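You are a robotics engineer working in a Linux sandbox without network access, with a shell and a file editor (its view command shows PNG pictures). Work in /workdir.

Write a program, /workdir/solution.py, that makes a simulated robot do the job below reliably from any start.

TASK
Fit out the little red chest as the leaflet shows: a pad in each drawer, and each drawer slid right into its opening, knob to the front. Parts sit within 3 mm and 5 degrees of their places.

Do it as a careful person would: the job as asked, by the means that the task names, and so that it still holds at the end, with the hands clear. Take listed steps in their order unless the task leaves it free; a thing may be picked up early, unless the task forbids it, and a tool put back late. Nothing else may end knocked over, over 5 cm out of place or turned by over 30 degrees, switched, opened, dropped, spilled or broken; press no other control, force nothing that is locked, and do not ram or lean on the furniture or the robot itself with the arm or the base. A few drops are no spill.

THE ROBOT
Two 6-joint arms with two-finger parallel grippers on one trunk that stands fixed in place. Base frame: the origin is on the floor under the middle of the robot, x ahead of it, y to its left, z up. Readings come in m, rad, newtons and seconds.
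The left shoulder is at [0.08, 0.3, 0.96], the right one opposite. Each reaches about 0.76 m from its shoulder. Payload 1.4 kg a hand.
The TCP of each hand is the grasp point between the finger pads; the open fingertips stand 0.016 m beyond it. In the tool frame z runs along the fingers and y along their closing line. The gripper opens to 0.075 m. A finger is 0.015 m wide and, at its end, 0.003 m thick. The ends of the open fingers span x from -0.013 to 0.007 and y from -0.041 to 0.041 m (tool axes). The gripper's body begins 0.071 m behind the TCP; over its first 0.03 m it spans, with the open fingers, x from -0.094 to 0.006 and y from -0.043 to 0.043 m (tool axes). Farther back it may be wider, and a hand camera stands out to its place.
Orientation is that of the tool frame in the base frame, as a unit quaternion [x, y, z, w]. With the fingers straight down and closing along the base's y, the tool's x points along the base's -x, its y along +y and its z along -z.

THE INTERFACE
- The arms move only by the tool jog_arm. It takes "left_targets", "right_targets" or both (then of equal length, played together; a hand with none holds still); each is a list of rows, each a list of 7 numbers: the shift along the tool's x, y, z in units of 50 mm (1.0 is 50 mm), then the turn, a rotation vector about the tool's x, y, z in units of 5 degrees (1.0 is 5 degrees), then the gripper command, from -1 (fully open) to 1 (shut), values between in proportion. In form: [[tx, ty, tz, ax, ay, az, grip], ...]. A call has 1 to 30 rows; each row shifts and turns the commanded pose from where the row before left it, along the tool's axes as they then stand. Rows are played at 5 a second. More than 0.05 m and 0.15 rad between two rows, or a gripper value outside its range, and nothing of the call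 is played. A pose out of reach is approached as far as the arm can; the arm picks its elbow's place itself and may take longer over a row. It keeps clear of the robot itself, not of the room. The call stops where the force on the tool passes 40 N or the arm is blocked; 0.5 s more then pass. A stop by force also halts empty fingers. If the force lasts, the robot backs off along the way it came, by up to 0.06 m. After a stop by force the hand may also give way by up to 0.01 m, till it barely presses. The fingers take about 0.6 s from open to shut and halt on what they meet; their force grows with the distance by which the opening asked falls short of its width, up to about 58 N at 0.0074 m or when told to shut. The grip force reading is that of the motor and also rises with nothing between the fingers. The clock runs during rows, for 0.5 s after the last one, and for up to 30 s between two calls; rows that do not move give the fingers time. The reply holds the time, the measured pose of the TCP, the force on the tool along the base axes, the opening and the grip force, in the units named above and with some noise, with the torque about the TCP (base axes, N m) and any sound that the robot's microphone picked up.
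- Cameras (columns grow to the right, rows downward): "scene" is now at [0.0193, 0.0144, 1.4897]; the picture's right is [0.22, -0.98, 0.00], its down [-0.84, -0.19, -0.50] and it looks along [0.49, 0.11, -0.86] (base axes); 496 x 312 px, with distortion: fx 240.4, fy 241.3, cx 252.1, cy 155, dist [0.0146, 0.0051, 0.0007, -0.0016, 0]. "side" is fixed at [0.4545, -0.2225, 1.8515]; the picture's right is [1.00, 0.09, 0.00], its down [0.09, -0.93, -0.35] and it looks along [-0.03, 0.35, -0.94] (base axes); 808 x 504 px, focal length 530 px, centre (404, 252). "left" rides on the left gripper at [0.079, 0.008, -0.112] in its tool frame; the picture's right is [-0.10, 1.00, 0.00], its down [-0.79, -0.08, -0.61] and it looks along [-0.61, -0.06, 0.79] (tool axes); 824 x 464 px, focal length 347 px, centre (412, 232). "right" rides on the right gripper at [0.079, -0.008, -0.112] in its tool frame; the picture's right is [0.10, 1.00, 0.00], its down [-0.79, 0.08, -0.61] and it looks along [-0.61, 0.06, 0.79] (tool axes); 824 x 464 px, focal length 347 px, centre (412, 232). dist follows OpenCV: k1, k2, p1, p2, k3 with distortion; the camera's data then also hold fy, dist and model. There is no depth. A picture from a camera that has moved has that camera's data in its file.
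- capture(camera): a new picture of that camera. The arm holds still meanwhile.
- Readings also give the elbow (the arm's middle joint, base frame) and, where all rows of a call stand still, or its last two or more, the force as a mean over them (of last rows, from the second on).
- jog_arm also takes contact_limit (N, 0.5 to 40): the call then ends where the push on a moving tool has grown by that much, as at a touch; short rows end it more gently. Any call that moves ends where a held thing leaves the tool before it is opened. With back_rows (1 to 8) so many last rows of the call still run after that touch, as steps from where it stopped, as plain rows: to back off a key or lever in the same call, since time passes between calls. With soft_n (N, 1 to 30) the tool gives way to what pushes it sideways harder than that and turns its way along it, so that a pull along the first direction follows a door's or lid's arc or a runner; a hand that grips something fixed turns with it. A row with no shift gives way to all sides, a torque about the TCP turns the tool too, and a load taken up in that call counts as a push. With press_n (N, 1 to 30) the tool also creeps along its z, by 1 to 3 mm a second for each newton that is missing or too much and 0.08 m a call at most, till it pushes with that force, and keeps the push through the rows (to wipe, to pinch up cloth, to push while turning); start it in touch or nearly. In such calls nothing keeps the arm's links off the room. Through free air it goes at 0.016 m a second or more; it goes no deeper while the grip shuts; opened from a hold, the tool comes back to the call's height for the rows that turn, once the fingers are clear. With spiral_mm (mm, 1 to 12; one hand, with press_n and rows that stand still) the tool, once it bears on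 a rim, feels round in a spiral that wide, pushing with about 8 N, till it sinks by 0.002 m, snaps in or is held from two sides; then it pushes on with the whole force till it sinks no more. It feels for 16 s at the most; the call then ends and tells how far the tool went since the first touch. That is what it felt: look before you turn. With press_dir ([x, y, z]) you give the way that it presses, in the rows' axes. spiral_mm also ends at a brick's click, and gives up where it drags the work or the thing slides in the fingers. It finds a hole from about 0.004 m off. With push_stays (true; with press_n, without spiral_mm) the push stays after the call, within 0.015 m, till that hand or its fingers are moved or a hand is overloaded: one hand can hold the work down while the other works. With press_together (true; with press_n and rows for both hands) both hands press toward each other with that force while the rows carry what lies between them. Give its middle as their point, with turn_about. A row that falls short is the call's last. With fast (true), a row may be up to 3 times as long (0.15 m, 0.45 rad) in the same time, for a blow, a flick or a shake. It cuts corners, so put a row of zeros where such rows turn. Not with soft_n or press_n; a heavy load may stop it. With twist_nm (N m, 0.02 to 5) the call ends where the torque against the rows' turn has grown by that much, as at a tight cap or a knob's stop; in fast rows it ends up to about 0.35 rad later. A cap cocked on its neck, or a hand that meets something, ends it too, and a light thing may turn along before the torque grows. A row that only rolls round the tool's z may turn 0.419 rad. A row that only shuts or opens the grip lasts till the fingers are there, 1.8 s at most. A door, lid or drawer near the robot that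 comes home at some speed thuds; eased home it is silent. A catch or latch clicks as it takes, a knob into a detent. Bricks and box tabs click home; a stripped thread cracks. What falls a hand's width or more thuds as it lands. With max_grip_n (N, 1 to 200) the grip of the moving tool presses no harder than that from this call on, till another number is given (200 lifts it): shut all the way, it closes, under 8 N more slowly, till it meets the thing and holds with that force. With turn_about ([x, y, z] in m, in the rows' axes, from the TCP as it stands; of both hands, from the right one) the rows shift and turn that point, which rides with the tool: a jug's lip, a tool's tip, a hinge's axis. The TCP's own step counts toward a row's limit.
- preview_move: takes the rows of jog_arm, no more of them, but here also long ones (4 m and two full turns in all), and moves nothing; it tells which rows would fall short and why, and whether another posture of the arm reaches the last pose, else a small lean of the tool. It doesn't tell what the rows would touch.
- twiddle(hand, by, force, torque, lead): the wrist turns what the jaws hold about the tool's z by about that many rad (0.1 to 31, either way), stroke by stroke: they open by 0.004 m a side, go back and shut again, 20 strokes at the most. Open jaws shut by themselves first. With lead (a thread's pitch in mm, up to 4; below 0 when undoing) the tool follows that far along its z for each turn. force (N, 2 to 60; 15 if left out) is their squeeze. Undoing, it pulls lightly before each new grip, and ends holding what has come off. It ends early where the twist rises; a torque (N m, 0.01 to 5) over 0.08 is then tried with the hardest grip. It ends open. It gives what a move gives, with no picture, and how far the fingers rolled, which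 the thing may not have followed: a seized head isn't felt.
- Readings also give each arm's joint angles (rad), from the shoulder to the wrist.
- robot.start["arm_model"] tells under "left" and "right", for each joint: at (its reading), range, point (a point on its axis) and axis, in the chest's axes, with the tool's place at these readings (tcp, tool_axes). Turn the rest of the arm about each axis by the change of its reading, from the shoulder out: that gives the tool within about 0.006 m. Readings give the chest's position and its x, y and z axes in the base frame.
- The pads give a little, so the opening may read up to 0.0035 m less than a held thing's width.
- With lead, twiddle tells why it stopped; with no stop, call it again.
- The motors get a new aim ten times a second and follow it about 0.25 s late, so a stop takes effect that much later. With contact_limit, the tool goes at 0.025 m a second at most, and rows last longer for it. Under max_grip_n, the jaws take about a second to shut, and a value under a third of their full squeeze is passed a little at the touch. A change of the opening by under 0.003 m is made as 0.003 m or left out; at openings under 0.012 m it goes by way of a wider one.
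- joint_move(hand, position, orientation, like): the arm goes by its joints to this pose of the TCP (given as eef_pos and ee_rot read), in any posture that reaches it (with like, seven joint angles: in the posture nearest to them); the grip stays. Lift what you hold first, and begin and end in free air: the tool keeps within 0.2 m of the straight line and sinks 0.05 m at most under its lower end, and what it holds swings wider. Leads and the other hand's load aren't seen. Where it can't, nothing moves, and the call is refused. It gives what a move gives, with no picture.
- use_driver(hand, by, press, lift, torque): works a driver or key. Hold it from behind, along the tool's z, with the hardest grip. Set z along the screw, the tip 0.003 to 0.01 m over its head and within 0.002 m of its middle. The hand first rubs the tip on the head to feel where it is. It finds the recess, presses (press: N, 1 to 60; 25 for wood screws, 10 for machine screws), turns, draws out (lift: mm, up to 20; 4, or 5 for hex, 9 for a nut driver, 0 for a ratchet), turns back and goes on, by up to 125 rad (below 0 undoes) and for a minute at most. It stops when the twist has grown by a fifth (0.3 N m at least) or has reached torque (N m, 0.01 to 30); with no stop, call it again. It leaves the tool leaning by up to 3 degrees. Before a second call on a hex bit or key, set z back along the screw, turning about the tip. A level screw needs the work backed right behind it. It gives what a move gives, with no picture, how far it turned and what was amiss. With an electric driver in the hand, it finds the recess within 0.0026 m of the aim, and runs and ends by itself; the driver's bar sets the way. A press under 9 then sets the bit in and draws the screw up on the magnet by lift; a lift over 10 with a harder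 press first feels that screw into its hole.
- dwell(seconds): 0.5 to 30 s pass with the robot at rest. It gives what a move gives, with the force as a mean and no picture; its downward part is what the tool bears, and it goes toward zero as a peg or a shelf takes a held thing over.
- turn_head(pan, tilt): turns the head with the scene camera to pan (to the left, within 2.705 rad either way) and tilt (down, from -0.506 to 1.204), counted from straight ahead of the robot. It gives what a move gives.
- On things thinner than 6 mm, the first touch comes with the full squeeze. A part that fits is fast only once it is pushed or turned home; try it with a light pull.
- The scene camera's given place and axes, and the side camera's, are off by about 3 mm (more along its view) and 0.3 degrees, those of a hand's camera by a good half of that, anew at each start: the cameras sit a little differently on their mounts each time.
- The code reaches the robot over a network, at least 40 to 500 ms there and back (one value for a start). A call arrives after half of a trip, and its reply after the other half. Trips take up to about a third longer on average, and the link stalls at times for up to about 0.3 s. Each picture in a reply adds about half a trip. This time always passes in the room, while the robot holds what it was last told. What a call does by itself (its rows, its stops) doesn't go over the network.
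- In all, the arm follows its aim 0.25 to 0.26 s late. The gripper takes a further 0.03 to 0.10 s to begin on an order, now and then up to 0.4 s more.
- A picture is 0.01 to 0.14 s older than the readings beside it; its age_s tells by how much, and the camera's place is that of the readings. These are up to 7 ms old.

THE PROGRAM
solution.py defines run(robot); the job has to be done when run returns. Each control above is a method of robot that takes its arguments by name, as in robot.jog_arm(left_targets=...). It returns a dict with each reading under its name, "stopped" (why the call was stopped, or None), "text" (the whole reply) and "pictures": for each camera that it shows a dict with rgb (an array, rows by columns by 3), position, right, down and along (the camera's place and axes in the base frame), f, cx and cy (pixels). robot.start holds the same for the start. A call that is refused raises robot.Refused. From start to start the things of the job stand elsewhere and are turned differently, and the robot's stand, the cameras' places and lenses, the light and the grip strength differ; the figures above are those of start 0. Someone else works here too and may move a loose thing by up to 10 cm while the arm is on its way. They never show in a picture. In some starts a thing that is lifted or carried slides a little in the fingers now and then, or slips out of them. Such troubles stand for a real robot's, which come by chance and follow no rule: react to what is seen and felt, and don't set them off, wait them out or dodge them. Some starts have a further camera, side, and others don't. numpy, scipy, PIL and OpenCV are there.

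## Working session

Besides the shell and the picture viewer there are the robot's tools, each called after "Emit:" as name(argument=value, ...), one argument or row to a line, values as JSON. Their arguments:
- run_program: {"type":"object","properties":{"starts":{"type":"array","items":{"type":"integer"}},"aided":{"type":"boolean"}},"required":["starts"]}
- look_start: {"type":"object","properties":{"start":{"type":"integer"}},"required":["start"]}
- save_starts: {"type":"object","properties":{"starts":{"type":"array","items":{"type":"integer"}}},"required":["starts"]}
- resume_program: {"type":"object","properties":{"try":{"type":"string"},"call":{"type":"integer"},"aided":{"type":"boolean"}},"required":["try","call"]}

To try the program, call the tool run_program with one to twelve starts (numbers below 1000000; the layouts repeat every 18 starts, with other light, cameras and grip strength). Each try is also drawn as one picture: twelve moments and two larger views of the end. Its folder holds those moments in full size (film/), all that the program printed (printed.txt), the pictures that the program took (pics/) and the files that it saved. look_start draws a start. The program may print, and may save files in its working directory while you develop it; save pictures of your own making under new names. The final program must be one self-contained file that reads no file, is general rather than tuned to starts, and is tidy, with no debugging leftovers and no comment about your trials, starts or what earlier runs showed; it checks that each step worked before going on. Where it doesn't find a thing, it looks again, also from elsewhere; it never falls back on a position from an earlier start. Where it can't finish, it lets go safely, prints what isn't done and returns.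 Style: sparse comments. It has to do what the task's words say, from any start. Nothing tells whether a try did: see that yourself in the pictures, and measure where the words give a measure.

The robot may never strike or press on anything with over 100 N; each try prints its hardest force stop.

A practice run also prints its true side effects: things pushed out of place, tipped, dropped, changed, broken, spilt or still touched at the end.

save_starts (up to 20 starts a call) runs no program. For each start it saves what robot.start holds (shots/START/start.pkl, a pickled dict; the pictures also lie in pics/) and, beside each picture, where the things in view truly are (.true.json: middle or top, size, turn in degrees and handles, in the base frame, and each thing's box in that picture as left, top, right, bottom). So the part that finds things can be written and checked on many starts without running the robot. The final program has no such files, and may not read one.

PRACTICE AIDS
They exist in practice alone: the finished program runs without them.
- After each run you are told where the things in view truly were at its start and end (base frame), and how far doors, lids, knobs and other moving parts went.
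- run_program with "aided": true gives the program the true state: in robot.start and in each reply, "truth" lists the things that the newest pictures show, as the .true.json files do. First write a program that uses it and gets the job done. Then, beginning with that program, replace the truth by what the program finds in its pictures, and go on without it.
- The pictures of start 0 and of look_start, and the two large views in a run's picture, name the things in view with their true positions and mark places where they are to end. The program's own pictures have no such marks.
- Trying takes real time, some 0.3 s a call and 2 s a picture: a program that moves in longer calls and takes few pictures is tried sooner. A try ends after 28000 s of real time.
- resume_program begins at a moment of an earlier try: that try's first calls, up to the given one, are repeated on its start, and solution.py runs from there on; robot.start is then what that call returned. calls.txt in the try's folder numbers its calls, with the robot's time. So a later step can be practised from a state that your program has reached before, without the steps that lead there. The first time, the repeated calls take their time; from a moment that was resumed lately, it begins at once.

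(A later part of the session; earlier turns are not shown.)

View /tmp/ends.png

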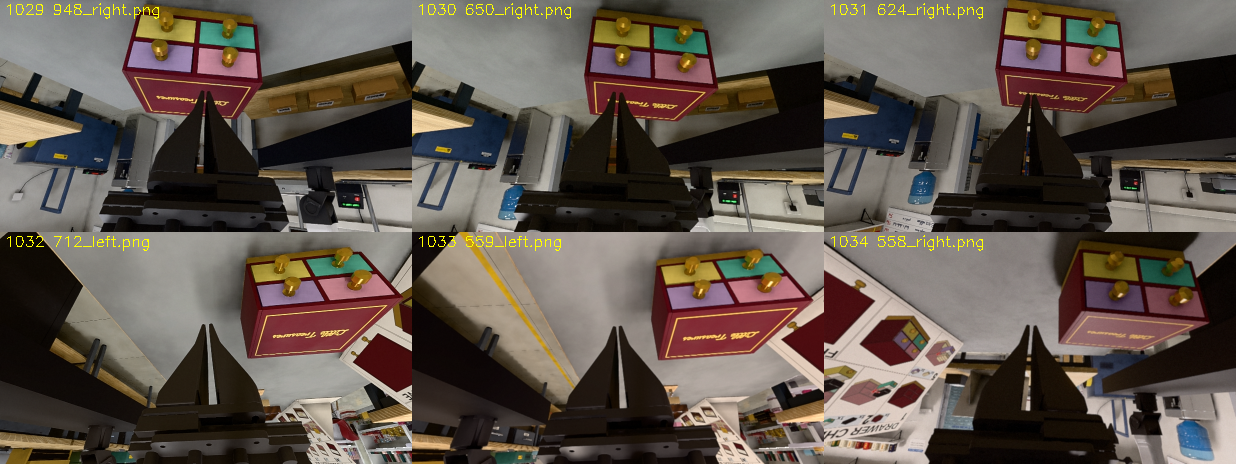

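```bash
cd /workdir; sed -n 1200,1720p solution.py
```

```text
        moves = pushed(twist, np.outer((0.7, 1.4), (0, 0.5, 1)))
        shifts = (moves @ frame @ shift(np.array((-0.012, 0.004, 0.004))) - frame)[..., :3, 3]
        found.append((frame @ push_hands(0.009, 0.022), SHUT, shifts, moves[:, -1]))
    return found


# ---------------------------------------------------------------- getting about and looking

HEAD = ((0.0, 1.05), (0.55, 1.0), (-0.55, 1.0), (0.0, 0.8))
STANDS = grid(np.arange(-0.04, 0.13, 0.02), (0, -0.04, 0.04, -0.08, 0.08), (0.02, 0.04, 0.06, 0.09, 0.13),
              (0, -0.25, 0.25, -0.5))
SWAYS = np.vstack([grid((0, 0.04, -0.04, 0.08, -0.08, 0.14, -0.14), [0], [0]),
                   grid(np.linspace(-0.21, 0.21, 15), np.linspace(-0.09, 0.09, 7), np.linspace(-0.06, 0.06, 5))])
SWAYS = SWAYS @ np.sin(np.outer((1, 2, 3), np.linspace(0, np.pi, 9)))
MOUTHS = np.vstack([apply(home(cell), grid((-0.012, 0, 0.012), [-0.045], (0.012, 0.02))) for cell in range(4)])
CROSS = np.vstack([grid([0], [FRONT], np.linspace(0.025, 0.08, 8)),
                   grid(np.linspace(-0.05, 0.05, 12), [FRONT], [0.0535])])


class Observer:
    """Keeps the map of the table, and moves the hands through it."""

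    def __init__(self, robot):
        self.robot, self.world = robot, World()
        self.arms, self.busy = [Arm(robot, name) for name in SIDE], None
        self.front_known, self.overview = False, None
        self.random, self.setbacks, self.stuck = np.random.default_rng(0), 0, 0

    def whim(self, shape):
        """Small random costs, so that what has failed isn't tried the same way again."""
        return self.random.uniform(0, 0.12 * min(self.setbacks, 4), shape)

    def space(self, arm, q):
        """Clearance of the arm and its load at each row of joint readings."""
        balls = arm.balls(q, arm.opening)
        if arm.load:
            balls = np.concatenate([balls, placed(arm.forward(q) @ arm.held, outline(arm.load.kind))], -2)
        return np.minimum(self.world.clearance(balls), self.world.headroom(balls))

    def routes(self, arm, goal):
        """Rows of joint readings that lead to the goal: up, across with some sway, and down."""
        ends = arm.forward(np.array([arm.q, goal]))
        chord = (ends[1] - ends[0])[:3, 3] + 0.02 * np.cross(UP, ends[0, :3, 3] - arm.base)
        aside = np.cross(UP, chord) / np.linalg.norm(chord[:2])
        sways, routes = pose(p=SWAYS[..., None] * aside), []
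        if arm.load:
            places = sways @ arm.forward(np.linspace(arm.q, goal, 9)) @ arm.held
            places = np.concatenate([np.linspace(places[:, i], places[:, i + 1], 3, axis=1) for i in range(8)], 1)
            toll = 3 + 10 * self.world.overhang(arm.load.kind, places[:, 1:])
            cost = (gap(places[:, :-1], places[:, 1:])[0] * toll).sum(1)
            sways = sways[np.union1d(np.argsort(cost)[:8], np.arange(7))]
        for height in TABLE + np.array([0.0, 0.06, 0.08, 0.11, 0.14, 0.19, 0.26, 0.34]):
            first, last = arm.nearest(raised(ends, np.maximum(height - ends[:, 2, 3], 0)))
            poses = arm.forward(np.linspace(first, last, 9))
            poses[:, 2, 3] = np.linspace(poses[0, 2, 3], poses[-1, 2, 3], 9)
            routes += [[arm.q, first, *arm.nearest(sway @ poses)[1:-1], last, goal]
                       for sway in (sways if arm.load else sways[:7])]
        return np.array(routes)

    def travel(self, arm, goal):
        """Take the arm to these joint readings by a clear way, with its load kept low and over the bare table."""
        if self.busy not in (None, arm):
            self.park(self.busy)
        self.busy = arm
        routes = self.routes(arm, goal)
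        q = np.concatenate([np.linspace(routes[:, i], routes[:, i + 1], 5, axis=1) for i in range(10)], 1)
        space, poses = np.array([self.space(arm, row) for row in q]), arm.forward(q)
        way, angle = gap(poses[:, :-1], poses[:, 1:])
        wanted = np.minimum(*[space[0, i] + 0.15 * gap(poses, poses[0, i])[0] for i in (0, -1)]).clip(0, 0.028)
        toll = 1 + (np.maximum(wanted - space, 0) / 0.003) ** 2
        if arm.load:
            toll += 20 * (poses[..., 2, 3] - TABLE) + 10 * self.world.overhang(arm.load.kind, poses @ arm.held)
        cost = ((way + 0.05 * angle) * toll[:, 1:]).sum(1)
        cost[space.min(1) < min(0.006, space[0, 0] - 0.002, space[0, -1] - 0.002)] = np.inf
        if cost.min() == np.inf:
            raise Trouble(f"no clear way for the {arm.name} arm")
        for corners in np.split(routes[cost.argmin(), 1:], (1, -1)):
            if abs(corners[-1] - arm.q).max() > 0.02:
                arm.follow(corners, STEADY if arm.load else FAST)

    def park(self, arm):
        self.travel(arm, PARK)
        arm.park()
        self.busy = None

    def head_view(self, pan, tilt):
        self.robot.turn_head(pan=pan, tilt=tilt)
        picture = self.robot.capture(camera="scene")["pictures"]["scene"]
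        solids = [SHAPES["beam"].edge] + (self.busy.solids() if self.busy else [])
        return View(picture, camera_pose(picture), solids, (0.45, 0))

    def in_view(self, view, thing):
        """The share of the thing's top that the picture can show."""
        shape = SHAPES[thing.kind]
        points = apply(thing.T, grid(*np.linspace(-shape.half, shape.half, 5).T, [shape.height]))
        clear = cast(view.origin, points - view.origin, self.world.items(thing))[0] > 1
        return np.mean(clear * view.sample(view.open, view.project(points)))

    def review(self, view):
        """Take off the map what the head should see but doesn't."""
        gone, earlier = [], None if self.stuck % 3 == 2 else self.overview
        for thing in self.world.things():
            if self.in_view(view, thing) > 0.7 and not askew(thing.T) and not undisturbed(view, earlier, thing):
                T, support, _ = fit(view, thing, flat(thing.T), self.world.items(thing), LEVEL)
                score = rate(view, thing.kind, np.array([[*T[:2, 3], yaw_of(T)]]), view.open)[0]
                if support + score < 1.1 or apart(T, thing.T, 0.006, 0.07):
                    gone.append(thing)
        for thing in gone:
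            thing.lose()

    def missing(self):
        loads = [arm.load for arm in self.arms]
        return [thing for thing in [self.world.chest] + self.world.parts if thing.T is None and thing not in loads]

    def locate(self, view, thing, visible, others, spread):
        """The thing's pose, if the picture shows it standing on the table."""
        world, spots, found = self.world, self.world.spots(thing), None
        if spread is ROUGH:
            spots = spots[np.linalg.norm(spots - view.origin[:2], axis=1) < 0.3]
        best = {"black": 1.4, "cream": 1.15}.get(thing.kind, 0.85) - 0.08 * min(self.stuck, 4)
        for score, start in search(view, thing.kind, spots, visible, 5):
            T, support, _ = fit(view, thing, start if thing.last is None else facing(start, thing.last), others, spread)
            if world.ground is not None and world.footing(thing.kind, flat(T)[None])[0] == 0:
                score -= 0.4
            sure = spread is LEVEL or min(support, overlap(view, thing.items(T) + others)) > 0.4
            if sure and score + support > best and support > 0.3 * (thing.kind == "cream"):
                best, found = score + support, T
        return found

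    def find(self, view, spread):
        """Look in this picture for all that is missing from the map."""
        world = self.world
        for thing in self.missing():
            solids = [corners(other.kind, other.T) for other in world.things()]
            if world.leaflet is not None and thing is not world.chest:
                solids.append(corners("leaflet", world.leaflet))
            T = self.locate(view, thing, view.open * view.beside(solids), world.items(), spread)
            if T is not None:
                thing.T = flat(T)
                if thing is world.chest and thing.last is not None and gap(T, thing.last)[1] > 0.9:
                    self.front_known = False
                if thing.kind in DRAWERS and knob_lead(view, thing, thing.T, world.items(thing)) < -0.05:
                    thing.T = turned(thing.T)

    def find_fallen(self, view, thing):
        """Look in this picture from the hand for a part that may have come down on another, or in its drawer."""
        world = self.world
        twins = [corners(*item) for item in world.items() if item[0] == thing.kind]
        thing.T = locate_fallen(view, thing, view.open * view.beside(twins), world.items())
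        for drawer, kind in zip(world.drawers, PADS):
            if kind == thing.kind and drawer.T is not None and not drawer.inside:
                middle = apply(inv(drawer.T) @ (thing.last if thing.T is None else thing.T), (0, 0, 0.011))[0]
                if np.all(abs(middle) < ((0.06, 0.08, 1) if thing.T is None else (0.02, 0.03, 0.037))):
                    if (place := lodging(view, drawer, kind, world.items(drawer, thing))) is not None:
                        drawer.inside = [(kind, place)]
                        return world.parts.remove(thing)

    def seek(self, thing):
        """Look with a hand where the thing was, under the robot's beam, behind the chest, near and far."""
        world = self.world
        spots = [T[:2, 3] * share for T, share in ((thing.last, 1), (world.chest.T, 1.15)) if T is not None]
        if thing.last is not None and thing.last[0, 3] < 0.3:
            spots.insert(1, np.array([0.16, thing.last[1, 3]]))
        for spot in spots + list(grid((0.24, 0.55), (0.2, -0.2))):
            if thing not in self.missing():
                break
            points = grid(*np.linspace(spot - 0.06, spot + 0.06, 5).T, [TABLE + 0.02])
            _, q, arm = self.vantage(np.r_[spot, TABLE + 0.1], np.linspace(-2, 2, 7), points, world.items())
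            if q is not None:
                self.travel(arm, q)
                view = arm.look()
                if thing in world.parts and thing.last is not None and spot is spots[0]:
                    self.find_fallen(view, thing)
                self.find(view, ROUGH)

    def glimpse(self, view, thing):
        """The place on the bare table where the picture shows the most of the thing's colour."""
        known = view.beside([corners(*item, 0.008) for item in self.world.items()])
        shown = cv2.blur(view.likeness(PROBES[thing.kind][0][0]) * view.open * known, (15, 15))
        spots = GROUND[self.world.ground.ravel() > 0.025]
        shown = view.sample(shown, view.project(np.c_[spots, np.full(len(spots), TABLE + 0.02)]))
        return on_table(*spots[shown.argmax()], 0.0)

    def survey(self):
        """Bring the map up to date, looking from elsewhere for what the head doesn't show at once."""
        world = self.world
        for angles in HEAD:
            view = self.head_view(*angles)
            if world.leaflet is None:
                spots = grid(np.arange(0.4, 1.0, 0.025), np.arange(-0.6, 0.6, 0.025))
                found = search(view, "leaflet", spots, view.open, 2)
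                world.leaflet = found[0][1] if found and found[0][0] > 0.45 else None
            if angles == HEAD[0]:
                self.review(view)
                overview = view
            self.find(view, LEVEL)
            if not self.missing():
                break
        if world.ground is None:
            self.review(overview)
            if world.things():
                world.map_ground(overview)
                self.find(overview, LEVEL)
        for thing in self.missing():
            self.seek(thing)
            if thing in self.missing() and world.ground is not None:
                thing.last = self.glimpse(overview, thing)
        self.overview = overview
        for thing in world.things():
            thing.sighted = thing.T
        if self.missing():
            raise NoWay("can't find these parts: " + ", ".join(thing.kind for thing in self.missing()))
        if world.ground is None:
            world.map_ground(overview)
        for thing in world.things():
            world.claim(thing)

    def viewpoint(self, arm, near, points, hidden_by):
        """Cost and joint readings of the place by the tool pose near that best shows these points."""
        back, aside, up, lean = STANDS.T
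        steps = apply(rz(np.arctan2(-near[0, 1], near[1, 1])), np.c_[-back, aside, up])
        poses = pose(p=steps) @ near @ ry(-lean)
        q, slack = arm.joints(poses)
        window, clear = arm.window(round(arm.opening, 2))
        local = apply(inv(poses), points)
        shown = 1.5 * window.sample(clear, window.project(local))
        sight = (poses @ arm.mount)[:, :3, 3] - points.mean(0)
        distance = np.linalg.norm(sight, axis=1)
        cost = 1.5 * distance + (1 + min(self.setbacks, 3)) * np.maximum(0.55 - sight[:, 2] / distance, 0)
        cost += 1.2 * gap(poses, near)[0] + abs(lean) / 4 + self.whim(cost.shape)
        if arm.load:
            cost += 0.12 * self.world.overhang(arm.load.kind, poses @ arm.held) + up
        best = np.argsort(cost - shown.mean(1) + 9 * (slack < 0.04))[:150]
        best = best[(slack[best] > 0.04) & (self.space(arm, q[best]) > 0.014)][:60]
        for i in best:
            eye, items = (poses[i] @ arm.mount)[:3, 3], hidden_by + arm.carried(poses[i]) + [("beam", pose())]
            cost[i] -= np.mean(shown[i] * (cast(eye, points - eye, items)[0] > 0.99))
        return min(((cost[i], q[i]) for i in best), key=lambda option: option[0], default=(np.inf, None))

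    def vantage(self, spot, yaws, points, hidden_by):
        """Cost, joint readings and arm of the best look at the points round a spot, along one of the yaws."""
        nears = pose(p=spot) @ rz(yaws) @ shift(-0.06) @ tool(0, 0.3)
        return min(((*self.viewpoint(arm, near, points, hidden_by), arm) for arm in self.arms for near in nears),
                   key=lambda option: option[0])

    def measure(self, arm, view, thing):
        """Set the thing's pose, and the arm's offsets, by this picture from the hand."""
        others = self.world.items(thing) + arm.carried(arm.pose)
        twins = [corners(*item) for item in others if item[0] == thing.kind]
        spots = thing.T[:2, 3] + grid(*[np.linspace(-0.11, 0.11, 23)] * 2)
        found = search(view, thing.kind, spots, view.open * view.beside(twins), 2)
        starts = [thing.T] + [facing(T, thing.T) for _, T in found]
        starts += [pose(thing.T[:3, :3], T[:3, 3]) for T in starts[1:2] if gap(T, thing.T)[1] > 0.15]
        fits = [fit(view, thing, T, others, ROUGH) for T in starts]
        T, support, scatter = max(fits, key=lambda f: f[1] - min(2 * gap(f[0], thing.T)[0], 0.08))
        if support < 0.65:
            T, support, scatter = refit(view, thing, T, others, NEAR, ROUGH)
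        expected = not apart(T, thing.T, 0.02, 0.15) and overlap(view, thing.items(T) + others) > 0.25
        if support < (0.28 if expected else 0.45):
            thing.lose()
            if thing in self.world.parts:
                self.find_fallen(view, thing)
            raise Trouble(f"the {thing.kind} part isn't where it was")
        mapped, thing.T = thing.T, arm.learn(T, flat(thing.T), scatter)
        thing.sighted = thing.T
        view.move(arm.pose @ arm.mount)
        if apart(mapped, thing.T, 0.02, 0.25):
            raise Trouble(f"the {thing.kind} part has moved")

    def inspect(self, arm, thing, near):
        """Measure a thing with the hand close to where it is going to work on it."""
        points = apply(thing.T, SHAPES[thing.kind].edge[::9])
        _, q = self.viewpoint(arm, near, points, self.world.items(thing))
        if q is None:
            raise Trouble(f"the {arm.name} hand can't get a look at the {thing.kind} part")
        self.travel(arm, q)
        view = arm.look()
        self.measure(arm, view, thing)
        return view

    def find_front(self):
        """Look at one of the chest's long faces from close by, to tell its front from its back."""
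        chest, options = self.world.chest, []
        for T in (chest.T, turned(chest.T)):
            yaws = yaw_of(T) + np.pi / 2 + np.array((0, 0.6, -0.6, 1.0, -1.0))
            points = apply(T, np.vstack([MOUTHS + (0, 0.008, 0), SHAPES["chest"].edge[::40]]))
            hidden_by = [("chest", T)] + self.world.items(chest)
            options.append((*self.vantage(apply(T, (0, FRONT, 0.05))[0], yaws, points, hidden_by), T))
        _, q, arm, T = min(options, key=lambda option: option[0])
        if q is None:
            raise Trouble("no hand can get a look at the chest")
        self.travel(arm, q)
        view, chest.T = arm.look(), turned(T)
        self.measure(arm, view, chest)
        pixels = [view.project(apply(turned(chest.T), points)) for points in (MOUTHS, CROSS)]
        mouths, cross = (np.log(view.sample(view.rgb, p)[view.sample(view.open, p) > 0.99] + 0.03) for p in pixels)
        if min(len(mouths), len(cross)) < 8:
            raise Trouble("too little of the chest's face is in view")
        contrast = np.median(abs(mouths - np.median(cross, 0)).max(1))
        if contrast > 0.5:
            chest.T = turned(chest.T)
            self.measure(arm, view, chest)
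        self.front_known = True


# ---------------------------------------------------------------- handling

class Handler(Observer):
    """The single actions. Each measures first, checks what it did, and raises Trouble if that is amiss."""

    def reach(self, arm, T):
        q, slack = arm.joints(T)
        if slack < 0:
            raise Trouble(f"out of the {arm.name} arm's reach")
        self.travel(arm, q)

    def holding(self, arm):
        least, most = (0.024, 0.05) if arm.load.kind in PADS else (0.051, 0.059)
        return least < arm.opening < most

    def regard(self, arm, view):
        """Find the load between the fingers anew, as it may have slid."""
        load, others = arm.load.squeezed(arm.opening), self.world.items()
        fits = [refit(view, load, arm.pose @ arm.held, others, GRIPPED, SLIPPED)]
        if fits[0][1] < 0.33:
            fits += [fit(view, load, arm.pose @ ry(swing) @ arm.held, others, SLIPPED) for swing in (0.2, -0.2)]
        T, support, _ = max(fits, key=lambda f: f[1] * len(edge_matches(view, load.items(f[0]) + others, 3)[0]))
        if support < 0.28 or not self.holding(arm):
            raise Trouble(f"the {arm.load.kind} part isn't held as it should be")
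        arm.held = inv(arm.pose) @ T

    def release(self, arm, T):
        """Open the fingers; their load is then taken to be at T."""
        thing, arm.load = arm.load, None
        arm.grip(OPENING[thing.kind] - 0.004)
        thing.T = T

    def withdraw(self, arm, height=0.04):
        arm.follow([arm.nearest(raised(arm.pose, height))], SLOW)

    def pick(self, arm, thing, grasp):
        arm.grip(OPENING[thing.kind])
        view = self.inspect(arm, thing, thing.T @ grasp)
        if thing.kind in DRAWERS and knob_lead(view, thing, thing.T, self.world.items(thing)) < -0.12:
            thing.T = turned(thing.T)
            raise Trouble(f"the {thing.kind} drawer's knob is at its other end")
        if thing.inside and thing.tamped < 4:
            self.check_pad(view, thing)
        above, at = descent(thing.T @ grasp)
        if self.world.clearance(placed(at, hand_balls(arm.opening)), thing) < 0.001:
            raise Trouble(f"no room for the fingers at the {thing.kind} part")
        self.reach(arm, above)
        arm.settle(above, 0.003)
        arm.line([at], SLOW)
        if gap(arm.pose, at)[0] > 0.009:
            arm.snags.append(at)
            raise Trouble(f"the fingers met something at the {thing.kind} part")
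        arm.settle(at, 0.002)
        held = inv(arm.pose) @ thing.T
        arm.grip(0.0)
        arm.load, arm.held = thing, held
        thing.lose()
        if not self.holding(arm):
            self.release(arm, thing.last)
            self.withdraw(arm)
            raise Trouble(f"the fingers missed the {thing.kind} part")
        arm.line([above], SLOW)
        self.regard(arm, view := arm.look())
        if thing.kind in DRAWERS and knob_lead(view, thing, arm.pose @ arm.held, self.world.items()) < -0.12:
            arm.held, thing.last = turned(arm.held), turned(thing.last)
            raise Trouble(f"the {thing.kind} drawer is held by the wrong end")

    def put(self, arm, place):
        self.reach(arm, raised(place, 0.03) @ inv(arm.held))
        with contextlib.suppress(Trouble):
            self.regard(arm, arm.look())
        if arm.opening < SHUT:
            raise Trouble(f"the {arm.load.kind} part has slipped out")
        arm.line([raised(place, 0.008) @ inv(arm.held)], SLOW)
        arm.line([raised(place, -0.001) @ inv(arm.held)], CREEP, False)
        self.release(arm, flat(arm.pose @ arm.held))
        self.withdraw(arm)

    def let_go(self, arm):
        """Lower the load where it is, for want of a way to a better place."""
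        thing, T = arm.load, arm.pose @ arm.held
        with contextlib.suppress(Trouble):
            arm.follow([arm.nearest(raised(arm.pose, TABLE - corners(thing.kind, T)[:, 2].min()))], CREEP, False)
        self.release(arm, flat(T))
        thing.lose()
        self.withdraw(arm)

    def drag(self, arm, thing, hand, opening, shifts, place):
        """Move a part over the table with the fingertips."""
        arm.grip(opening)
        self.inspect(arm, thing, thing.T @ hand)
        stroke = pose(p=shifts @ flat(thing.T)[:3, :3].T) @ thing.T @ hand
        self.reach(arm, raised(stroke[0], 0.045))
        arm.settle(raised(stroke[0], 0.04), 0.003)
        arm.line([raised(stroke[0], 0.01)], SLOW)
        arm.snags.append(stroke[0])
        # Fingertips that bear on a drawer's floor dig in when they are led away from the shoulder.
        outward = np.diff(np.linalg.norm(stroke[[0, -1], :3, 3] - arm.base, axis=1))[0] > 0.01
        sink = 0.003 if thing.kind in PADS or outward else 0.008
        try:
            if thing.kind in PADS:
                arm.settle(stroke[0], 0.002)
            else:
                arm.line([raised(stroke[0], -sink)], CREEP, False)
            arm.grip(0.0 if opening > SHUT else SHUT)
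            if opening > SHUT and arm.opening < 0.015:
                raise Trouble(f"the fingers missed the {thing.kind} pad")
            thing.T = place
            arm.line(raised(stroke[1:], -sink), 2 * CREEP, False)
        finally:
            arm.grip(opening)
        back = (stroke[0] - stroke[-1])[:3, 3]
        arm.line([pose(p=0.015 * UP + 0.005 * back / np.linalg.norm(back)) @ arm.pose], CREEP, False)
        self.withdraw(arm)

    def topple(self, arm, part, hand):
        """Tip a part that lies on its side back onto its bottom."""
        arm.grip(SHUT)
        way, landing = toppling(part.kind, part.T)
        above, beside, beyond = way @ hand
        self.reach(arm, above)
        arm.line([beside], SLOW)
        part.T, part.last = None, landing
        arm.line([beyond], 2 * CREEP, False)
        self.withdraw(arm)

    def push(self, arm, stroke, style, count):
        """Push the chest at one spot, the fingers following that spot as it turns."""
        chest, hand, lag = self.world.chest, PUSH_HANDS[stroke, style], 0.014 if HOOKED[style] else 0.004
        arm.grip(SHUT)
        yaw = np.arctan2(*(chest.T[:3, 3] - arm.base)[1::-1])
        self.inspect(arm, chest, pose(p=chest.T[:3, 3]) @ rz(yaw) @ shift(-0.09, 0, 0.07) @ tool(0, 0.3))
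        states = chest.T @ pushed(PUSH_TWISTS[stroke], np.linspace(0, count, 4 * count + 1))
        frames = states @ PUSH_FRAMES[stroke]
        self.reach(arm, frames[0] @ shift(-0.016) @ hand)
        arm.line([frames[0] @ shift(-0.002) @ hand], SLOW)
        chest.T = states[len(states) // 2]
        arm.line(frames @ shift(lag) @ hand, 2 * CREEP, False)
        chest.T = states[-1]
        arm.line([frames[-1] @ shift(-0.018) @ hand], SLOW)

    def fill(self, arm, drawer, filling):
        """Set the held pad into the drawer, and see that it lies on the drawer's floor."""
        pad = arm.load
        self.regard(arm, self.inspect(arm, drawer, drawer.T @ filling[0] @ inv(arm.held)))
        self.reach(arm, drawer.T @ filling[0] @ inv(arm.held))
        self.regard(arm, arm.look())
        path = drawer.T @ filling @ inv(arm.held)
        arm.settle(path[0], 0.002)
        arm.line(path[1:2], SLOW)
        arm.settle(path[1], 0.002)
        arm.line(path[2:], CREEP, False)
        self.release(arm, None)
        for _ in range(4):
            if arm.opening < 0.056:
                arm.grip(0.04)
                arm.line([raised(arm.pose, 0.005)], CREEP, False)
                arm.grip(0.062)
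        self.withdraw(arm)
        drawer.inside = [(pad.kind, SEATED)]
        self.world.parts.remove(pad)
        self.check_pad(self.inspect(arm, drawer, path[-1]), drawer)

    def check_pad(self, view, drawer):
        kind = drawer.inside[0][0]
        place = lodging(view, drawer, kind, self.world.items(drawer))
        drawer.inside = [] if place is None else [(kind, place)]
        if place is None:
            self.world.parts.append(Thing(kind, last=drawer.T))
        if not drawer.seated():
            raise Trouble(f"the {drawer.kind} drawer's pad isn't seated")

    def tamp(self, arm, drawer, hand):
        """Stroke a pad that is caught on the rim into its drawer, and press it down."""
        arm.grip(SHUT)
        near = drawer.T @ shift(z=0.05) @ hand
        self.inspect(arm, drawer, near)
        above, *stroke = drawer.T @ tamping(drawer.inside[0][1]) @ hand
        self.reach(arm, above)
        arm.line(stroke, CREEP, False)
        drawer.tamped += 1
        self.withdraw(arm)
        self.check_pad(self.inspect(arm, drawer, near), drawer)

    def sight(self, arm):
        """Measure the chest and the load in one picture; returns the load's pose in the chest's frame."""
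        view, chest = arm.look(), self.world.chest
        T, support, _ = refit(view, chest, chest.T, arm.carried(arm.pose), NEAR, ROUGH)
        if support < 0.22:
            raise Trouble("the chest isn't where it was")
        chest.T = T
        self.regard(arm, view)
        return inv(T) @ arm.pose @ arm.held

    def guide(self, arm, stage):
        """Lead the held drawer through these poses in the chest's frame; returns how far its back is off."""
        arm.line(self.world.chest.T @ stage @ inv(arm.held), CREEP, False)
        return ((self.sight(arm) - stage[-1]) @ (0, 0.045, 0, 1))[:3]

    def slide(self, arm, cell, sliding):
        """Slide the held drawer half way into its cell."""
        world, chest = self.world, self.world.chest
        self.regard(arm, self.inspect(arm, chest, chest.T @ sliding[0] @ inv(arm.held)))
        self.reach(arm, chest.T @ sliding[0] @ inv(arm.held))
        try:
            self.sight(arm)
            arm.line(chest.T @ sliding[1:2] @ inv(arm.held), CREEP, False)
            arm.settle(chest.T @ sliding[1] @ inv(arm.held))
            self.sight(arm)
            miss = self.guide(arm, sliding[2:-1])
            if np.linalg.norm(miss) > 0.008:
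                self.front_known = cell > 0
                raise Trouble(f"the {arm.load.kind} drawer missed its opening")
            to_go = (sliding[-1] - sliding[-2])[1, 3] - miss[1]
            for _ in range(4):
                if to_go > 0.007 and np.hypot(miss[0], miss[2]) < 0.008:
```

```bash
cd /workdir; sed -n 1720,2200p solution.py
```

```text
                if to_go > 0.007 and np.hypot(miss[0], miss[2]) < 0.008:
                    step = min(to_go + 0.002, 0.025)
                    miss = self.guide(arm, sliding[-1:] @ shift(y=step - to_go))
                    to_go -= step + miss[1]
            if to_go > 0.02 or np.hypot(miss[0], miss[2]) > 0.006:
                raise Trouble(f"the {arm.load.kind} drawer jams in its opening")
        except Trouble:
            depth = (inv(sliding[0]) @ inv(chest.T) @ arm.pose @ arm.held)[1, 3]
            arm.line([pose(p=-depth * chest.T[:3, 1]) @ arm.pose], 2 * CREEP, False)
            raise
        self.release(arm, None)
        world.set_in(cell, (home(cell) - sliding[-1])[1, 3] + to_go)
        arm.line([raised(arm.pose, 0.012), pose(p=0.03 * UP - 0.02 * chest.T[:3, 1]) @ arm.pose], SLOW)

    def gauge(self, arm, near):
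        """Measure how far the drawers in the chest stand out."""
        world, chest = self.world, self.world.chest
        view = self.inspect(arm, chest, near)
        for i, drawer in enumerate(world.drawers[:len(world.out)]):
            others = [item for item in chest.items() if item[0] not in (drawer.kind, *PADS)]
            T, support, _ = fit(view, drawer, chest.T @ home(i) @ shift(y=-world.out[i]), others, DRAWN)
            if support > 0.3:
                world.set_in(i, -(inv(chest.T @ home(i)) @ T)[1, 3])
            elif world.out[i] > 0.02 and i == len(world.out) - 1:
                T = self.locate(view, drawer, view.open, others, ROUGH)
                if T is not None and not askew(T):
                    world.take_out(flat(T))
                    raise Trouble(f"the {drawer.kind} drawer has fallen out of its opening")

    def poke(self, arm, cell, style):
        """Push a drawer home by its knob."""
        world, chest = self.world, self.world.chest
        arm.grip(SHUT)
        self.gauge(arm, chest.T @ poking(cell, world.out[cell])[style, 0])
        start, end = chest.T @ poking(cell, world.out[cell])[style]
        self.reach(arm, start)
        arm.settle(start)
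        arm.line([end], 1.5 * CREEP, False)
        world.set_in(cell, min(world.out[cell] / 2, 0.002))
        world.drawers[cell].poked += 1
        arm.line([pose(p=-0.025 * chest.T[:3, 1]) @ end], SLOW)
        self.gauge(arm, arm.pose)


# ---------------------------------------------------------------- planning

BLOCKED, FLUSH = 2.5, 0.0015


def cheapest(cost):
    return np.unravel_index(np.argmin(cost), cost.shape)


def bulk(path, opening):
    return placed(path, hand_balls(opening)).reshape(-1, 4)


class Fitter(Handler):
    """Chooses the next action from the map alone, so that it can go on from whatever has happened."""

    def __init__(self, robot):
        super().__init__(robot)
        self.reserved, self.fixed = [], []

    def crowding(self, balls, *but):
        """Cost of each row of balls for the parts that are in its way, or nearly."""
        cost = np.zeros(balls.shape[:-2])
        for thing in self.world.things(*but):
            distance = thing.distance(balls)
            cost += np.where(distance > 0.004, 40 * np.maximum(0.014 - distance, 0),
                             np.inf if thing in self.fixed else BLOCKED)
        return cost

    def effort(self, paths, opening, *but, margin=0.0):
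        """Cost, for each arm, of each path of tool poses; infinite where that arm can't follow it."""
        cost = np.full((2,) + paths.shape[:-3], np.inf)
        margin -= 0.0015 * min(self.stuck, 4)
        for arm, own in zip(self.arms, cost):
            q, slack = arm.joints(paths)
            good = slack.min(-1) > 0.04 + 5 * margin
            if good.any():
                balls = arm.balls(q[good], opening).reshape(good.sum(), -1, 4)
                free = (self.world.room(balls) > 0.007 + margin) & (self.world.headroom(balls) > 0.003)
                strain = 3 * np.maximum(0.22 - slack.min(-1)[good], 0)
                own[good] = np.where(free, strain + self.crowding(balls, *but), np.inf)
            for snag in arm.snags:
                way, angle = gap(paths, snag)
                own += 0.7 * ((way < 0.03) & (angle < 0.2)).any(-1)
        return cost + self.whim(cost.shape)

    def grasping(self, thing, places, margin=0.0):
        """Cost of each grasp of the thing at each place, for each arm."""
        paths = descent(places[:, None] @ GRASPS[thing.kind])
        return GRASP_COSTS + self.effort(paths, OPENING[thing.kind], thing, margin=margin)

    def spacing(self, thing, places, solids):
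        """Distance of the thing at each place from these balls, seen from above."""
        points = apply(places, grid(*np.linspace(-SHAPES[thing.kind].half, SHAPES[thing.kind].half, 4).T, [0]))
        balls = np.vstack([np.zeros((1, 4)), *solids])
        balls = balls[balls[:, 2] - balls[:, 3] < TABLE + 0.045]
        distance, index = cKDTree(balls[:, :2]).query(points[..., :2])
        return (distance - balls[index, 3]).min(-1)

    def berths(self, thing, places):
        """Cost of leaving the thing at each place."""
        world = self.world
        others = [placed(other.T, outline(other.kind)) for other in world.things(thing)]
        space = np.minimum(self.spacing(thing, places, others + self.reserved[-1:]), world.footing(thing.kind, places))
        good = (space > 0.02) & (world.room(placed(places, outline(thing.kind))) > 0.035)
        unwelcome = self.spacing(thing, places, self.reserved) < 0.025
        return np.where(good, 15 * np.maximum(0.045 - space, 0) + 1.2 * unwelcome, np.inf)

    def places(self, thing):
        places = grid(np.arange(0.24, 0.64, 0.035), np.arange(-0.5, 0.5, 0.035), np.arange(12) * np.pi / 6)
        places = on_table(*(places + self.random.uniform(-0.5, 0.5, places.shape) * (0.02, 0.02, 0.5)).T)
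        return places[self.berths(thing, places) < np.inf]

    def dragging(self, thing):
        """Possible drags, each as: end place, swept balls, hand poses, opening, shifts, cost by arm and pose."""
        rows, rim = [], outline(thing.kind)
        # A part that already touches another may slide along it.
        rim = rim - (0, 0, 0, np.clip(0.006 - self.world.clearance(placed(thing.T, rim), thing), 0, 0.0065))
        for hands, opening, shifts, moves in gestures(thing.kind, bool(thing.inside)):
            steps = np.concatenate([shifts[:, :1] + 0.045 * UP, shifts], 1)
            awkward = 0.3 * (1 + hands[:, 2, 2]) + 0.4 * bool(rows)
            awkward += 8 * abs(hands[:, 1, 3] + 0.016 * hands[:, 1, 2])
            awkward += 4 * (opening > SHUT) * (1 - abs(hands[:, 0, 1]))
            first = self.effort(thing.T @ pose(p=steps[0, :2]) @ hands[:, None], opening, thing) + awkward
            best = np.argsort(first)[:, :12].ravel()
            paths = thing.T @ pose(p=steps)[:, None] @ hands[best, None]
            costs = (self.effort(paths, opening, thing) + awkward[best]).transpose(1, 0, 2)
            for place, way, cost in zip(thing.T @ moves, shifts, costs):
                if cost.min() < np.inf:
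                    swept = placed(np.linspace(thing.T, place, 9)[1:], rim).reshape(-1, 4)
                    cost += self.crowding(swept, thing) + 6 * gap(place, thing.T)[0]
                    if self.world.room(swept) > 0.004:
                        rows.append((place, swept, hands[best], opening, way, cost))
        return rows

    def remoteness(self, thing, places):
        """Cost of places from which the thing has to be dragged further; infinite if they gain nothing."""
        places = np.concatenate([thing.T[None], places])
        hands, opening, *_ = gestures(thing.kind, bool(thing.inside))[0]
        far = 20 * np.hypot(places[:, 0, 3] - 0.4, np.maximum(abs(places[:, 1, 3]) - 0.3, 0))
        cost = far + self.effort(descent(places[:, None] @ hands), opening, thing).min((0, 2))
        if cost[0] == np.inf and thing.kind in PADS:
            wrists = apply(places, [(0, 0.2, 0), (0, -0.2, 0)])
            stretch = np.min([np.linalg.norm(wrists - arm.base, axis=2) for arm in self.arms], (0, 2))
            hemmed_in = np.maximum(0.2 - gap(places, self.world.chest.T)[0], 0)
            cost = np.minimum(cost, 20 + 20 * (np.maximum(stretch, 0.5) + hemmed_in))
        cost[self.world.footing(thing.kind, places) < 0.005] = np.inf
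        gains = (cost < cost[0] - 0.08 * max(4 - self.stuck, 0)) & (far < max(far[0] + 0.3 + 0.05 * self.stuck, 4))
        return np.where(gains, cost, np.inf)[1:]

    def remote(self):
        """The parts that can't be grasped where they are."""
        return [part for part in self.world.parts if self.grasping(part, part.T[None]).min() == np.inf]

    def make_room(self, balls, *but):
        """Move one part out of the way of these balls; returns whether there was one."""
        self.reserved.append(balls)
        parts = [part for part in self.world.things(self.world.chest, *but) if part.distance(balls) <= 0.004]
        if parts:
            self.fixed += but
            self.bring(parts[self.random.integers(len(parts)) if self.stuck else 0], rest=lambda grasps: 0.0)
        return bool(parts)

    def bring(self, thing, goal=np.inf, rest=lambda grasps: np.inf):
        """Take the next step towards holding the thing by a grasp that the goal allows, or leaving it at rest.

        goal is the cost of going on with each arm and grasp; rest gives that of each place.
        Returns the arm and the grasp's number once the thing is held in such a way.
        """
        now = self.grasping(thing, thing.T[None])[:, 0]
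        holding, places = np.broadcast_to(goal, now.shape), None
        if (now + goal).min() > 1.3:
            drags = [] if askew(thing.T) else self.dragging(thing)
            places = np.array([drag[0] for drag in drags] + list(self.places(thing)))
            grasps = self.grasping(thing, places, 0.005)
            grasps[grasps >= BLOCKED] = np.inf
            berths = self.berths(thing, places) + 1.5 * gap(places, thing.T)[0]
            for _ in range(3):
                lying = berths + np.minimum(rest(grasps), 1 + (grasps + holding[:, None]).min((0, 2)))
                holding = np.minimum(goal, (grasps + lying[:, None]).min(1))
            costs = np.array([drag[-1].min() for drag in drags]) + 1.5
            onward = lying[:len(drags)]
            if drags and min(onward.min(), (now + holding).min()) == np.inf:
                onward = self.remoteness(thing, places[:len(drags)])
            if drags and (costs + onward).min() < (now + holding).min():
                place, swept, hands, opening, shifts, cost = drags[np.argmin(costs + onward)]
                a, h = cheapest(cost)
                if not self.make_room(np.vstack([swept, bulk(thing.T @ pose(p=shifts) @ hands[h], opening)]), thing):
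                    self.drag(self.arms[a], thing, hands[h], opening, shifts, place)
                return None
        a, g = cheapest(now + holding)
        if (now + holding)[a, g] == np.inf:
            raise NoWay(f"no way to handle the {thing.kind} part")
        grasp = GRASPS[thing.kind][g]
        if self.make_room(bulk(descent(thing.T @ grasp), OPENING[thing.kind]), thing):
            return None
        self.pick(self.arms[a], thing, grasp)
        if holding[a, g] == np.broadcast_to(goal, now.shape)[a, g]:
            return a, g
        self.put(self.arms[a], places[np.argmin(grasps[a, :, g] + lying)])
        return None

    def supply(self, cell):
        """Work towards a pad in this cell's drawer."""
        drawer = self.world.drawers[cell]
        rivals = [other for other, kind in zip(self.world.drawers, PADS) if kind == PADS[cell] and not other.inside]
        pads = sorted((part for part in self.world.parts if part.kind == PADS[cell]),
                      key=lambda pad: sum(gap(pad.T, other.T)[0] * (1 if other is drawer else -1) for other in rivals))
        paths = drawer.T @ FILLINGS[:, [0, 1, 3]] @ GRASPS[PADS[cell]][:, None, None]
        for pad in pads:
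            cost = self.effort(paths, 0.06, drawer, pad)
            with contextlib.suppress(NoWay):
                if cost.min() > 0.7:
                    self.bring(drawer, rest=lambda grasps: 3 * np.sort(grasps, 2)[..., :4].mean(2).min(0))
                elif held := self.bring(pad, np.where(cost < BLOCKED, cost, np.inf).min(2)):
                    self.fill(self.arms[held[0]], drawer, FILLINGS[cost[held].argmin()])
                return
        raise NoWay(f"no way to get a pad into the {drawer.kind} drawer")

    def seat(self, drawer):
        hands = pointing(*grid(np.arange(12) * np.pi / 6, (0.2, 0.45, 0.7), (0, 1.57, -1.57)).T)
        paths = drawer.T @ tamping(drawer.inside[0][1]) @ hands[:, None]
        cost = self.effort(paths, SHUT, drawer) + hands[:, 2, 2]
        a, h = cheapest(cost)
        if not self.make_room(bulk(paths[h], SHUT), drawer):
            self.tamp(self.arms[a], drawer, hands[h])

    def level(self, part):
        """Work towards a fallen part lying flat: tip it back, lift it off, or take away what it leans on."""
        if abs(part.T[2, 0]) > 0.85:
            way, landing = toppling(part.kind, part.T)
            paths, swept = way @ TOPPLE_HANDS[:, None], placed(landing, outline(part.kind))
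            cost = self.effort(paths, SHUT, part) + TOPPLE_HANDS[:, 2, 2]
            a, h = cheapest(cost)
            if cost[a, h] < np.inf:
                if not self.make_room(np.vstack([swept, bulk(paths[h], SHUT)]), part):
                    self.topple(self.arms[a], part, TOPPLE_HANDS[h])
                return
        if self.grasping(part, part.T[None]).min() < BLOCKED:
            self.bring(part, rest=lambda grasps: 0.0)
        elif not self.make_room(placed(part.T, outline(part.kind) + (0, 0, 0, 0.006)), part):
            part.lose()
            raise NoWay(f"no way to lift the {part.kind} part")

    def access(self, chests, cell, margin=0.0):
        """Cost of sliding this cell's drawer into the chest at these poses, by arm, pose, grasp and side."""
        world = self.world
        ways = chests[:, None, None] @ SLIDINGS[cell][:, [0, 4, -1]]
        paths = ways[:, None] @ GRASPS["teal"][:SLIDING_GRASPS, None, None]
        but = world.chest, world.drawers[cell]
        cost = self.effort(paths, 0.068, *but, margin=margin)
        pokes = self.effort(chests[:, None, None] @ poking(cell, 0.04), SHUT, *world.things(), margin=margin)
        return cost + pokes.min((0, 2))[:, None, None]

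    def corridor(self, chest):
        return placed(chest, grid(np.linspace(-0.07, 0.07, 8), np.linspace(-0.18, -0.05, 8), [0.02], [0.01]))

    def turn_chest(self, cell):
        """Search for pushes after which the chest's front can be reached, and make the first."""
        world, chest = self.world, self.world.chest
        parts, verge = world.things(chest), np.clip(world.footing("chest", chest.T[None])[0] / 2, 0.001, 0.015)
        remote, rim = self.remote(), outline("chest")
        tolls = np.array([12 if part in remote else 1.2 for part in parts])
        leeway = [0.01 if part in remote else np.clip(part.distance(placed(chest.T, rim)) - 0.006, 0.01, 0.034)
                  for part in parts]

        def final(states, margin):
            """Cost of the chest staying at these poses."""
            cost = np.max([self.access(states, c, margin).min((0, 2, 3)) for c in range(cell, 4)], 0)
            hindrance = sum(np.maximum(0.36 - gap(states, part.T)[0], 0) for part in remote)
            return np.minimum(cost, 1.5) + np.where(cost < np.inf, 15 * hindrance, np.inf)

        def standing(states):
            return (world.footing("chest", states) > verge) & (world.room(placed(states, rim)) > 0.012)

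        def hit(hand, body):
            """The parts that the hand would touch, or that the chest would hem in."""
            return np.array([part.distance(hand) <= 0.004 or part.distance(body) <= least
                             for part, least in zip(parts, leeway)], bool)

        goals = on_table(*grid(np.arange(0.26, 0.64, 0.03), np.arange(-0.4, 0.4, 0.03), np.arange(24) * np.pi / 12).T)
        goals = goals[standing(goals)]
        entries = goals[:, None] @ np.array([SLIDINGS[c, 0, i] for c in (0, 3) for i in (0, -1)]) @ GRASPS["teal"][0]
        goals = goals[np.any([arm.joints(entries)[1].min(1) > 0.1 for arm in self.arms], 0)]
        goals = goals[world.room(self.corridor(goals)) > 0.035]
        if not len(goals):
            raise NoWay("no place for the chest")
        goals = cKDTree(np.c_[goals[:, :2, 3] / 0.035, goals[:, :2, 0] / 0.35])

        moves = pushed(PUSH_TWISTS, 1.0)
        hands = np.stack([PUSH_FRAMES @ shift(-0.016), moves @ PUSH_FRAMES], 1)[:, None] @ PUSH_HANDS[:, :, None]
        beam, best = [(0.0, chest.T, [], np.zeros(len(parts), bool))], (np.inf, None)
        for _ in range(18):
            grown = []
            for cost, state, plan, moved in beam:
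                after = state @ moves
                efforts = PUSH_COSTS + self.effort(state @ hands, SHUT, *world.things(), margin=0.004)
                for stroke in np.flatnonzero(standing(after) & (efforts.min((0, 2)) < np.inf)):
                    a, h = cheapest(efforts[:, stroke])
                    going_on = bool(plan) and plan[-1][0] == stroke and efforts[plan[-1][1], stroke, plan[-1][2]] < 1
                    a, h = plan[-1][1:3] if going_on else (a, h)
                    hand, body = bulk(state @ hands[stroke, h], SHUT), placed(after[stroke], rim)
                    new = hit(hand, body) & ~moved
                    balls = np.vstack([hand, body + (0, 0, 0, 0.006)] + [
                        placed(part.T, outline(part.kind)) for part in itertools.compress(parts, new)])
                    price = (0.4 if going_on else 1.0) + efforts[a, stroke, h] + tolls @ new
                    stretch = min(np.hypot(*(after[stroke, :3, 3] - arm.base)[:2]) for arm in self.arms)
                    price += 15 * max(stretch - 0.5, 0)
                    grown.append((cost + price, after[stroke], plan + [(stroke, a, h, balls)], moved | new))
            if not grown:
                break
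            states = np.array([node[1] for node in grown])
            costs = np.array([node[0] for node in grown])
            to_go = goals.query(np.c_[states[:, :2, 3] / 0.035, states[:, :2, 0] / 0.35])[0]
            for i in [i for i in np.argsort(costs) if to_go[i] < 0.8 and costs[i] < best[0]][:25]:
                total = costs[i] + 2 * final(states[i, None], 0.008)[0]
                if total < best[0]:
                    best = total, grown[i]
            beam, taken = [], set()
            for i in np.argsort(costs + 0.9 * to_go):
                key = tuple(np.round(np.r_[states[i, :2, 3] / 0.02, yaw_of(states[i]) / 0.2]))
                if key not in taken and len(beam) < 14 and costs[i] + 0.4 * to_go[i] + 0.4 < best[0]:
                    beam.append(grown[i])
                    taken.add(key)
        if best[1] is None:
            raise NoWay("no way to push the chest round")
        _, state, plan, _ = best[1]
        count = 1 + (len(plan) > 1 and plan[1][:3] == plan[0][:3])
        self.reserved += [np.vstack([self.corridor(state)] + [step[3] for step in plan])]
        if not self.make_room(np.vstack([step[3] for step in plan[:count]])):
            stroke, a, h, _ = plan[0]
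            self.push(self.arms[a], stroke, h, count)

    def fetch(self):
        """Bring in a part that lies out of reach, before the chest comes to stand in the way."""
        before = self.stuck
        for part, stuck in itertools.product(self.remote(), (before, 2)):
            self.stuck = stuck
            with contextlib.suppress(NoWay):
                self.bring(part, rest=lambda grasps: 3 * grasps.min((0, 2)))
                return True
        self.stuck = before
        return False

    def install(self, cell):
        """Work towards this cell's drawer being in the chest."""
        chest, drawer = self.world.chest, self.world.drawers[cell]
        cost = self.access(chest.T[None], cell)[:, 0]
        if cost.min() == np.inf:
            return self.fetch() or self.turn_chest(cell)
        self.reserved.append(self.corridor(chest.T))
        _, g, side = cheapest(cost)
        way = chest.T @ SLIDINGS[cell, side]
        if self.make_room(np.vstack([bulk(way @ GRASPS[drawer.kind][g], 0.068),
                                     *placed(way, outline(drawer.kind) + (0, 0, 0, 0.006))]), drawer):
            return
        goal = np.full((2, len(GRASP_COSTS)), np.inf)
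        goal[:, :SLIDING_GRASPS] = np.where(cost < BLOCKED, cost, np.inf).min(2)
        if held := self.bring(drawer, goal):
            self.slide(self.arms[held[0]], cell, SLIDINGS[cell, cost[held].argmin()])

    def close(self, cell):
        world = self.world
        paths = world.chest.T @ poking(cell, world.out[cell])
        cost = self.effort(paths, SHUT, world.chest)
        a, style = cheapest(cost)
        if cost.min() == np.inf:
            self.turn_chest(cell)
        elif not self.make_room(bulk(paths[style], SHUT)):
            self.poke(self.arms[a], cell, style)

    def advance(self):
        """Do the next thing that the job needs; returns False when nothing is left."""
        world, cell = self.world, len(self.world.out)
        self.reserved, self.fixed = [], [world.chest]
        if fallen := [part for part in world.parts if askew(part.T)]:
            self.level(fallen[0])
        elif ajar := [i for i, out in enumerate(world.out) if out > FLUSH and world.drawers[i].poked < 8]:
            self.close(ajar[0])
        elif cell == 4:
            return False
        elif not self.front_known:
            self.find_front()
        elif self.stuck > 4 and self.stuck % 2:
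            self.turn_chest(cell)
        elif not world.drawers[cell].inside:
            if self.access(world.chest.T[None], cell).min() < np.inf:
                self.reserved.append(self.corridor(world.chest.T))
            self.reserved.append(np.zeros((0, 4)))
            self.supply(cell)
        elif not world.drawers[cell].seated():
            self.seat(world.drawers[cell])
        else:
            self.install(cell)
        return True

    def set_down(self, arm):
        """Put the load on a free spot nearby, away from whatever has gone missing."""
        thing, view = arm.load, self.head_view(*HEAD[0])
        self.review(view)
        self.find(view, LEVEL)
        self.reserved = [np.array([[*lost.last[:3, 3], 0.14] for lost in self.missing()]).reshape(-1, 4)]
        places = np.concatenate([[flat(thing.last), flat(arm.pose @ arm.held)], self.places(thing)])
        cost = self.effort(descent(places @ inv(arm.held)), OPENING[thing.kind])[self.arms.index(arm)]
        cost += self.berths(thing, places).clip(0, 9) + 3 * gap(places, arm.pose @ arm.held)[0]
        for i in np.argsort(cost)[:3]:
            if cost[i] < np.inf and arm.load and not arm.empty():
                with contextlib.suppress(Trouble):
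                    self.put(arm, places[i])
        if arm.load:
            self.let_go(arm)

    def free_hands(self):
        """Let go safely of whatever is held, and park the arms."""
        arm, load = self.busy, self.busy and self.busy.load
        if arm:
            if load and not arm.empty():
                self.withdraw(arm, 0.02)
                self.set_down(arm)
            if self.missing() or self.setbacks > 1:
                self.withdraw(arm, max(TABLE + 0.14 - arm.pose[2, 3], 0.02))
        for arm in self.arms:
            if arm is self.busy or abs(arm.q - PARK).max() > 0.2:
                self.park(arm)
        if load in self.missing():
            self.seek(load)
            self.free_hands()

    def work(self):
        """Go on till the job is done or seems hopeless; end with the hands empty and parked."""
        troubles = 0
        for _ in range(200):
            try:
                self.free_hands()
                self.survey()
                if not self.advance():
                    break
                self.setbacks, self.stuck = max(self.setbacks - 1, 0), 0
            except Exception as trouble:
                print("Looking again:", trouble)
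                troubles += 1
                self.setbacks += 1
                self.stuck += isinstance(trouble, NoWay)
                if troubles > 40:
                    break
        for _ in range(4):
            try:
                return self.free_hands()
            except Exception as trouble:
                print("Couldn't free the hands:", trouble)
                self.setbacks += 1

    def left_undone(self):
        world = self.world
        for cell, drawer in enumerate(world.drawers):
            if not drawer.seated():
                yield f"no pad is seated in the {drawer.kind} drawer"
            if cell >= len(world.out) or world.out[cell] > FLUSH:
                yield f"the {drawer.kind} drawer isn't home in its opening"


def run(robot):
    fitter = Fitter(robot)
    fitter.work()
    undone = "; ".join(fitter.left_undone())
    print(f"Not done: {undone}" if undone else "Each drawer has its pad and is home")
```

```bash
cd /workdir; for d in runs/04[12]_*; do cmp -s $d/solution.py solution.py && echo -n "same " || echo -n "DIFF:$d "; done; echo; grep -nE "open\(|pickle|truth|import os|import sys|np\.load|imread" solution.py; cat runs/041_start1023/printed.txt; awk 'NF>4' runs/041_start1023/calls.txt | head -20; ls runs/041_start1023/pics | grep png | sort -n | tr '\n' ' '
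```

```text
same same same same same same same same same same same same same same same same same same 
Looking again: the pink drawer missed its opening
Looking again: the left arm was stopped: stopped in row 1 (left hand): the held thing left the tool; the commanded pose is now the measured one
Looking again: the pink part isn't held as it should be
Looking again: the purple drawer's knob is at its other end
Each drawer has its pad and is home
000_left.png 000_right.png 000_scene.png 000_side.png 008_scene.png 011_left.png 016_scene.png 020_right.png 030_right.png 033_right.png 035_right.png 046_right.png 051_scene.png 056_left.png 064_left.png 070_left.png 082_scene.png 086_right.png 094_right.png 096_right.png 106_scene.png 111_left.png 119_left.png 124_left.png 127_left.png 129_left.png 131_left.png 138_left.png 140_left.png 142_left.png 145_left.png 147_left.png 149_left.png 151_left.png 158_scene.png 161_left.png 168_left.png 174_scene.png 179_left.png 188_left.png 190_left.png 192_left.png 199_left.png 204_scene.png 207_left.png 214_left.png 216_left.png 224_scene.png 227_left.png 233_left.png 236_left.png 239_left.png 245_left.png 247_left.png 250_left.png 252_left.png 254_left.png 256_left.png 263_scene.png 266_left.png 277_left.png 281_scene.png 285_right.png 293_right.png 295_right.png 298_right.png 305_right.png 309_scene.png 313_right.png 319_right.png 321_right.png 330_scene.png 334_left.png 340_left.png 344_left.png 348_left.png 354_left.png 356_left.png 358_left.png 362_left.png 367_scene.png 371_left.png 379_scene.png 382_left.png 389_left.png 398_left.png 404_scene.png 407_left.png 413_left.png 415_left.png 417_left.png 419_left.png 421_left.png 426_scene.png 430_left.png 440_scene.png 444_left.png 446_left.png 448_left.png 457_left.png 460_left.png 462_left.png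 465_left.png 470_left.png 472_left.png 474_left.png 476_left.png 478_left.png 486_scene.png 490_left.png 499_left.png 504_scene.png 507_left.png 516_left.png 520_left.png 522_left.png 528_left.png 534_scene.png 537_left.png 541_scene.png 545_left.png 551_left.png 553_left.png 555_left.png 559_left.png 561_left.png 563_left.png 565_left.png 567_left.png 575_scene.png 579_left.png 586_left.png 591_scene.png 
```

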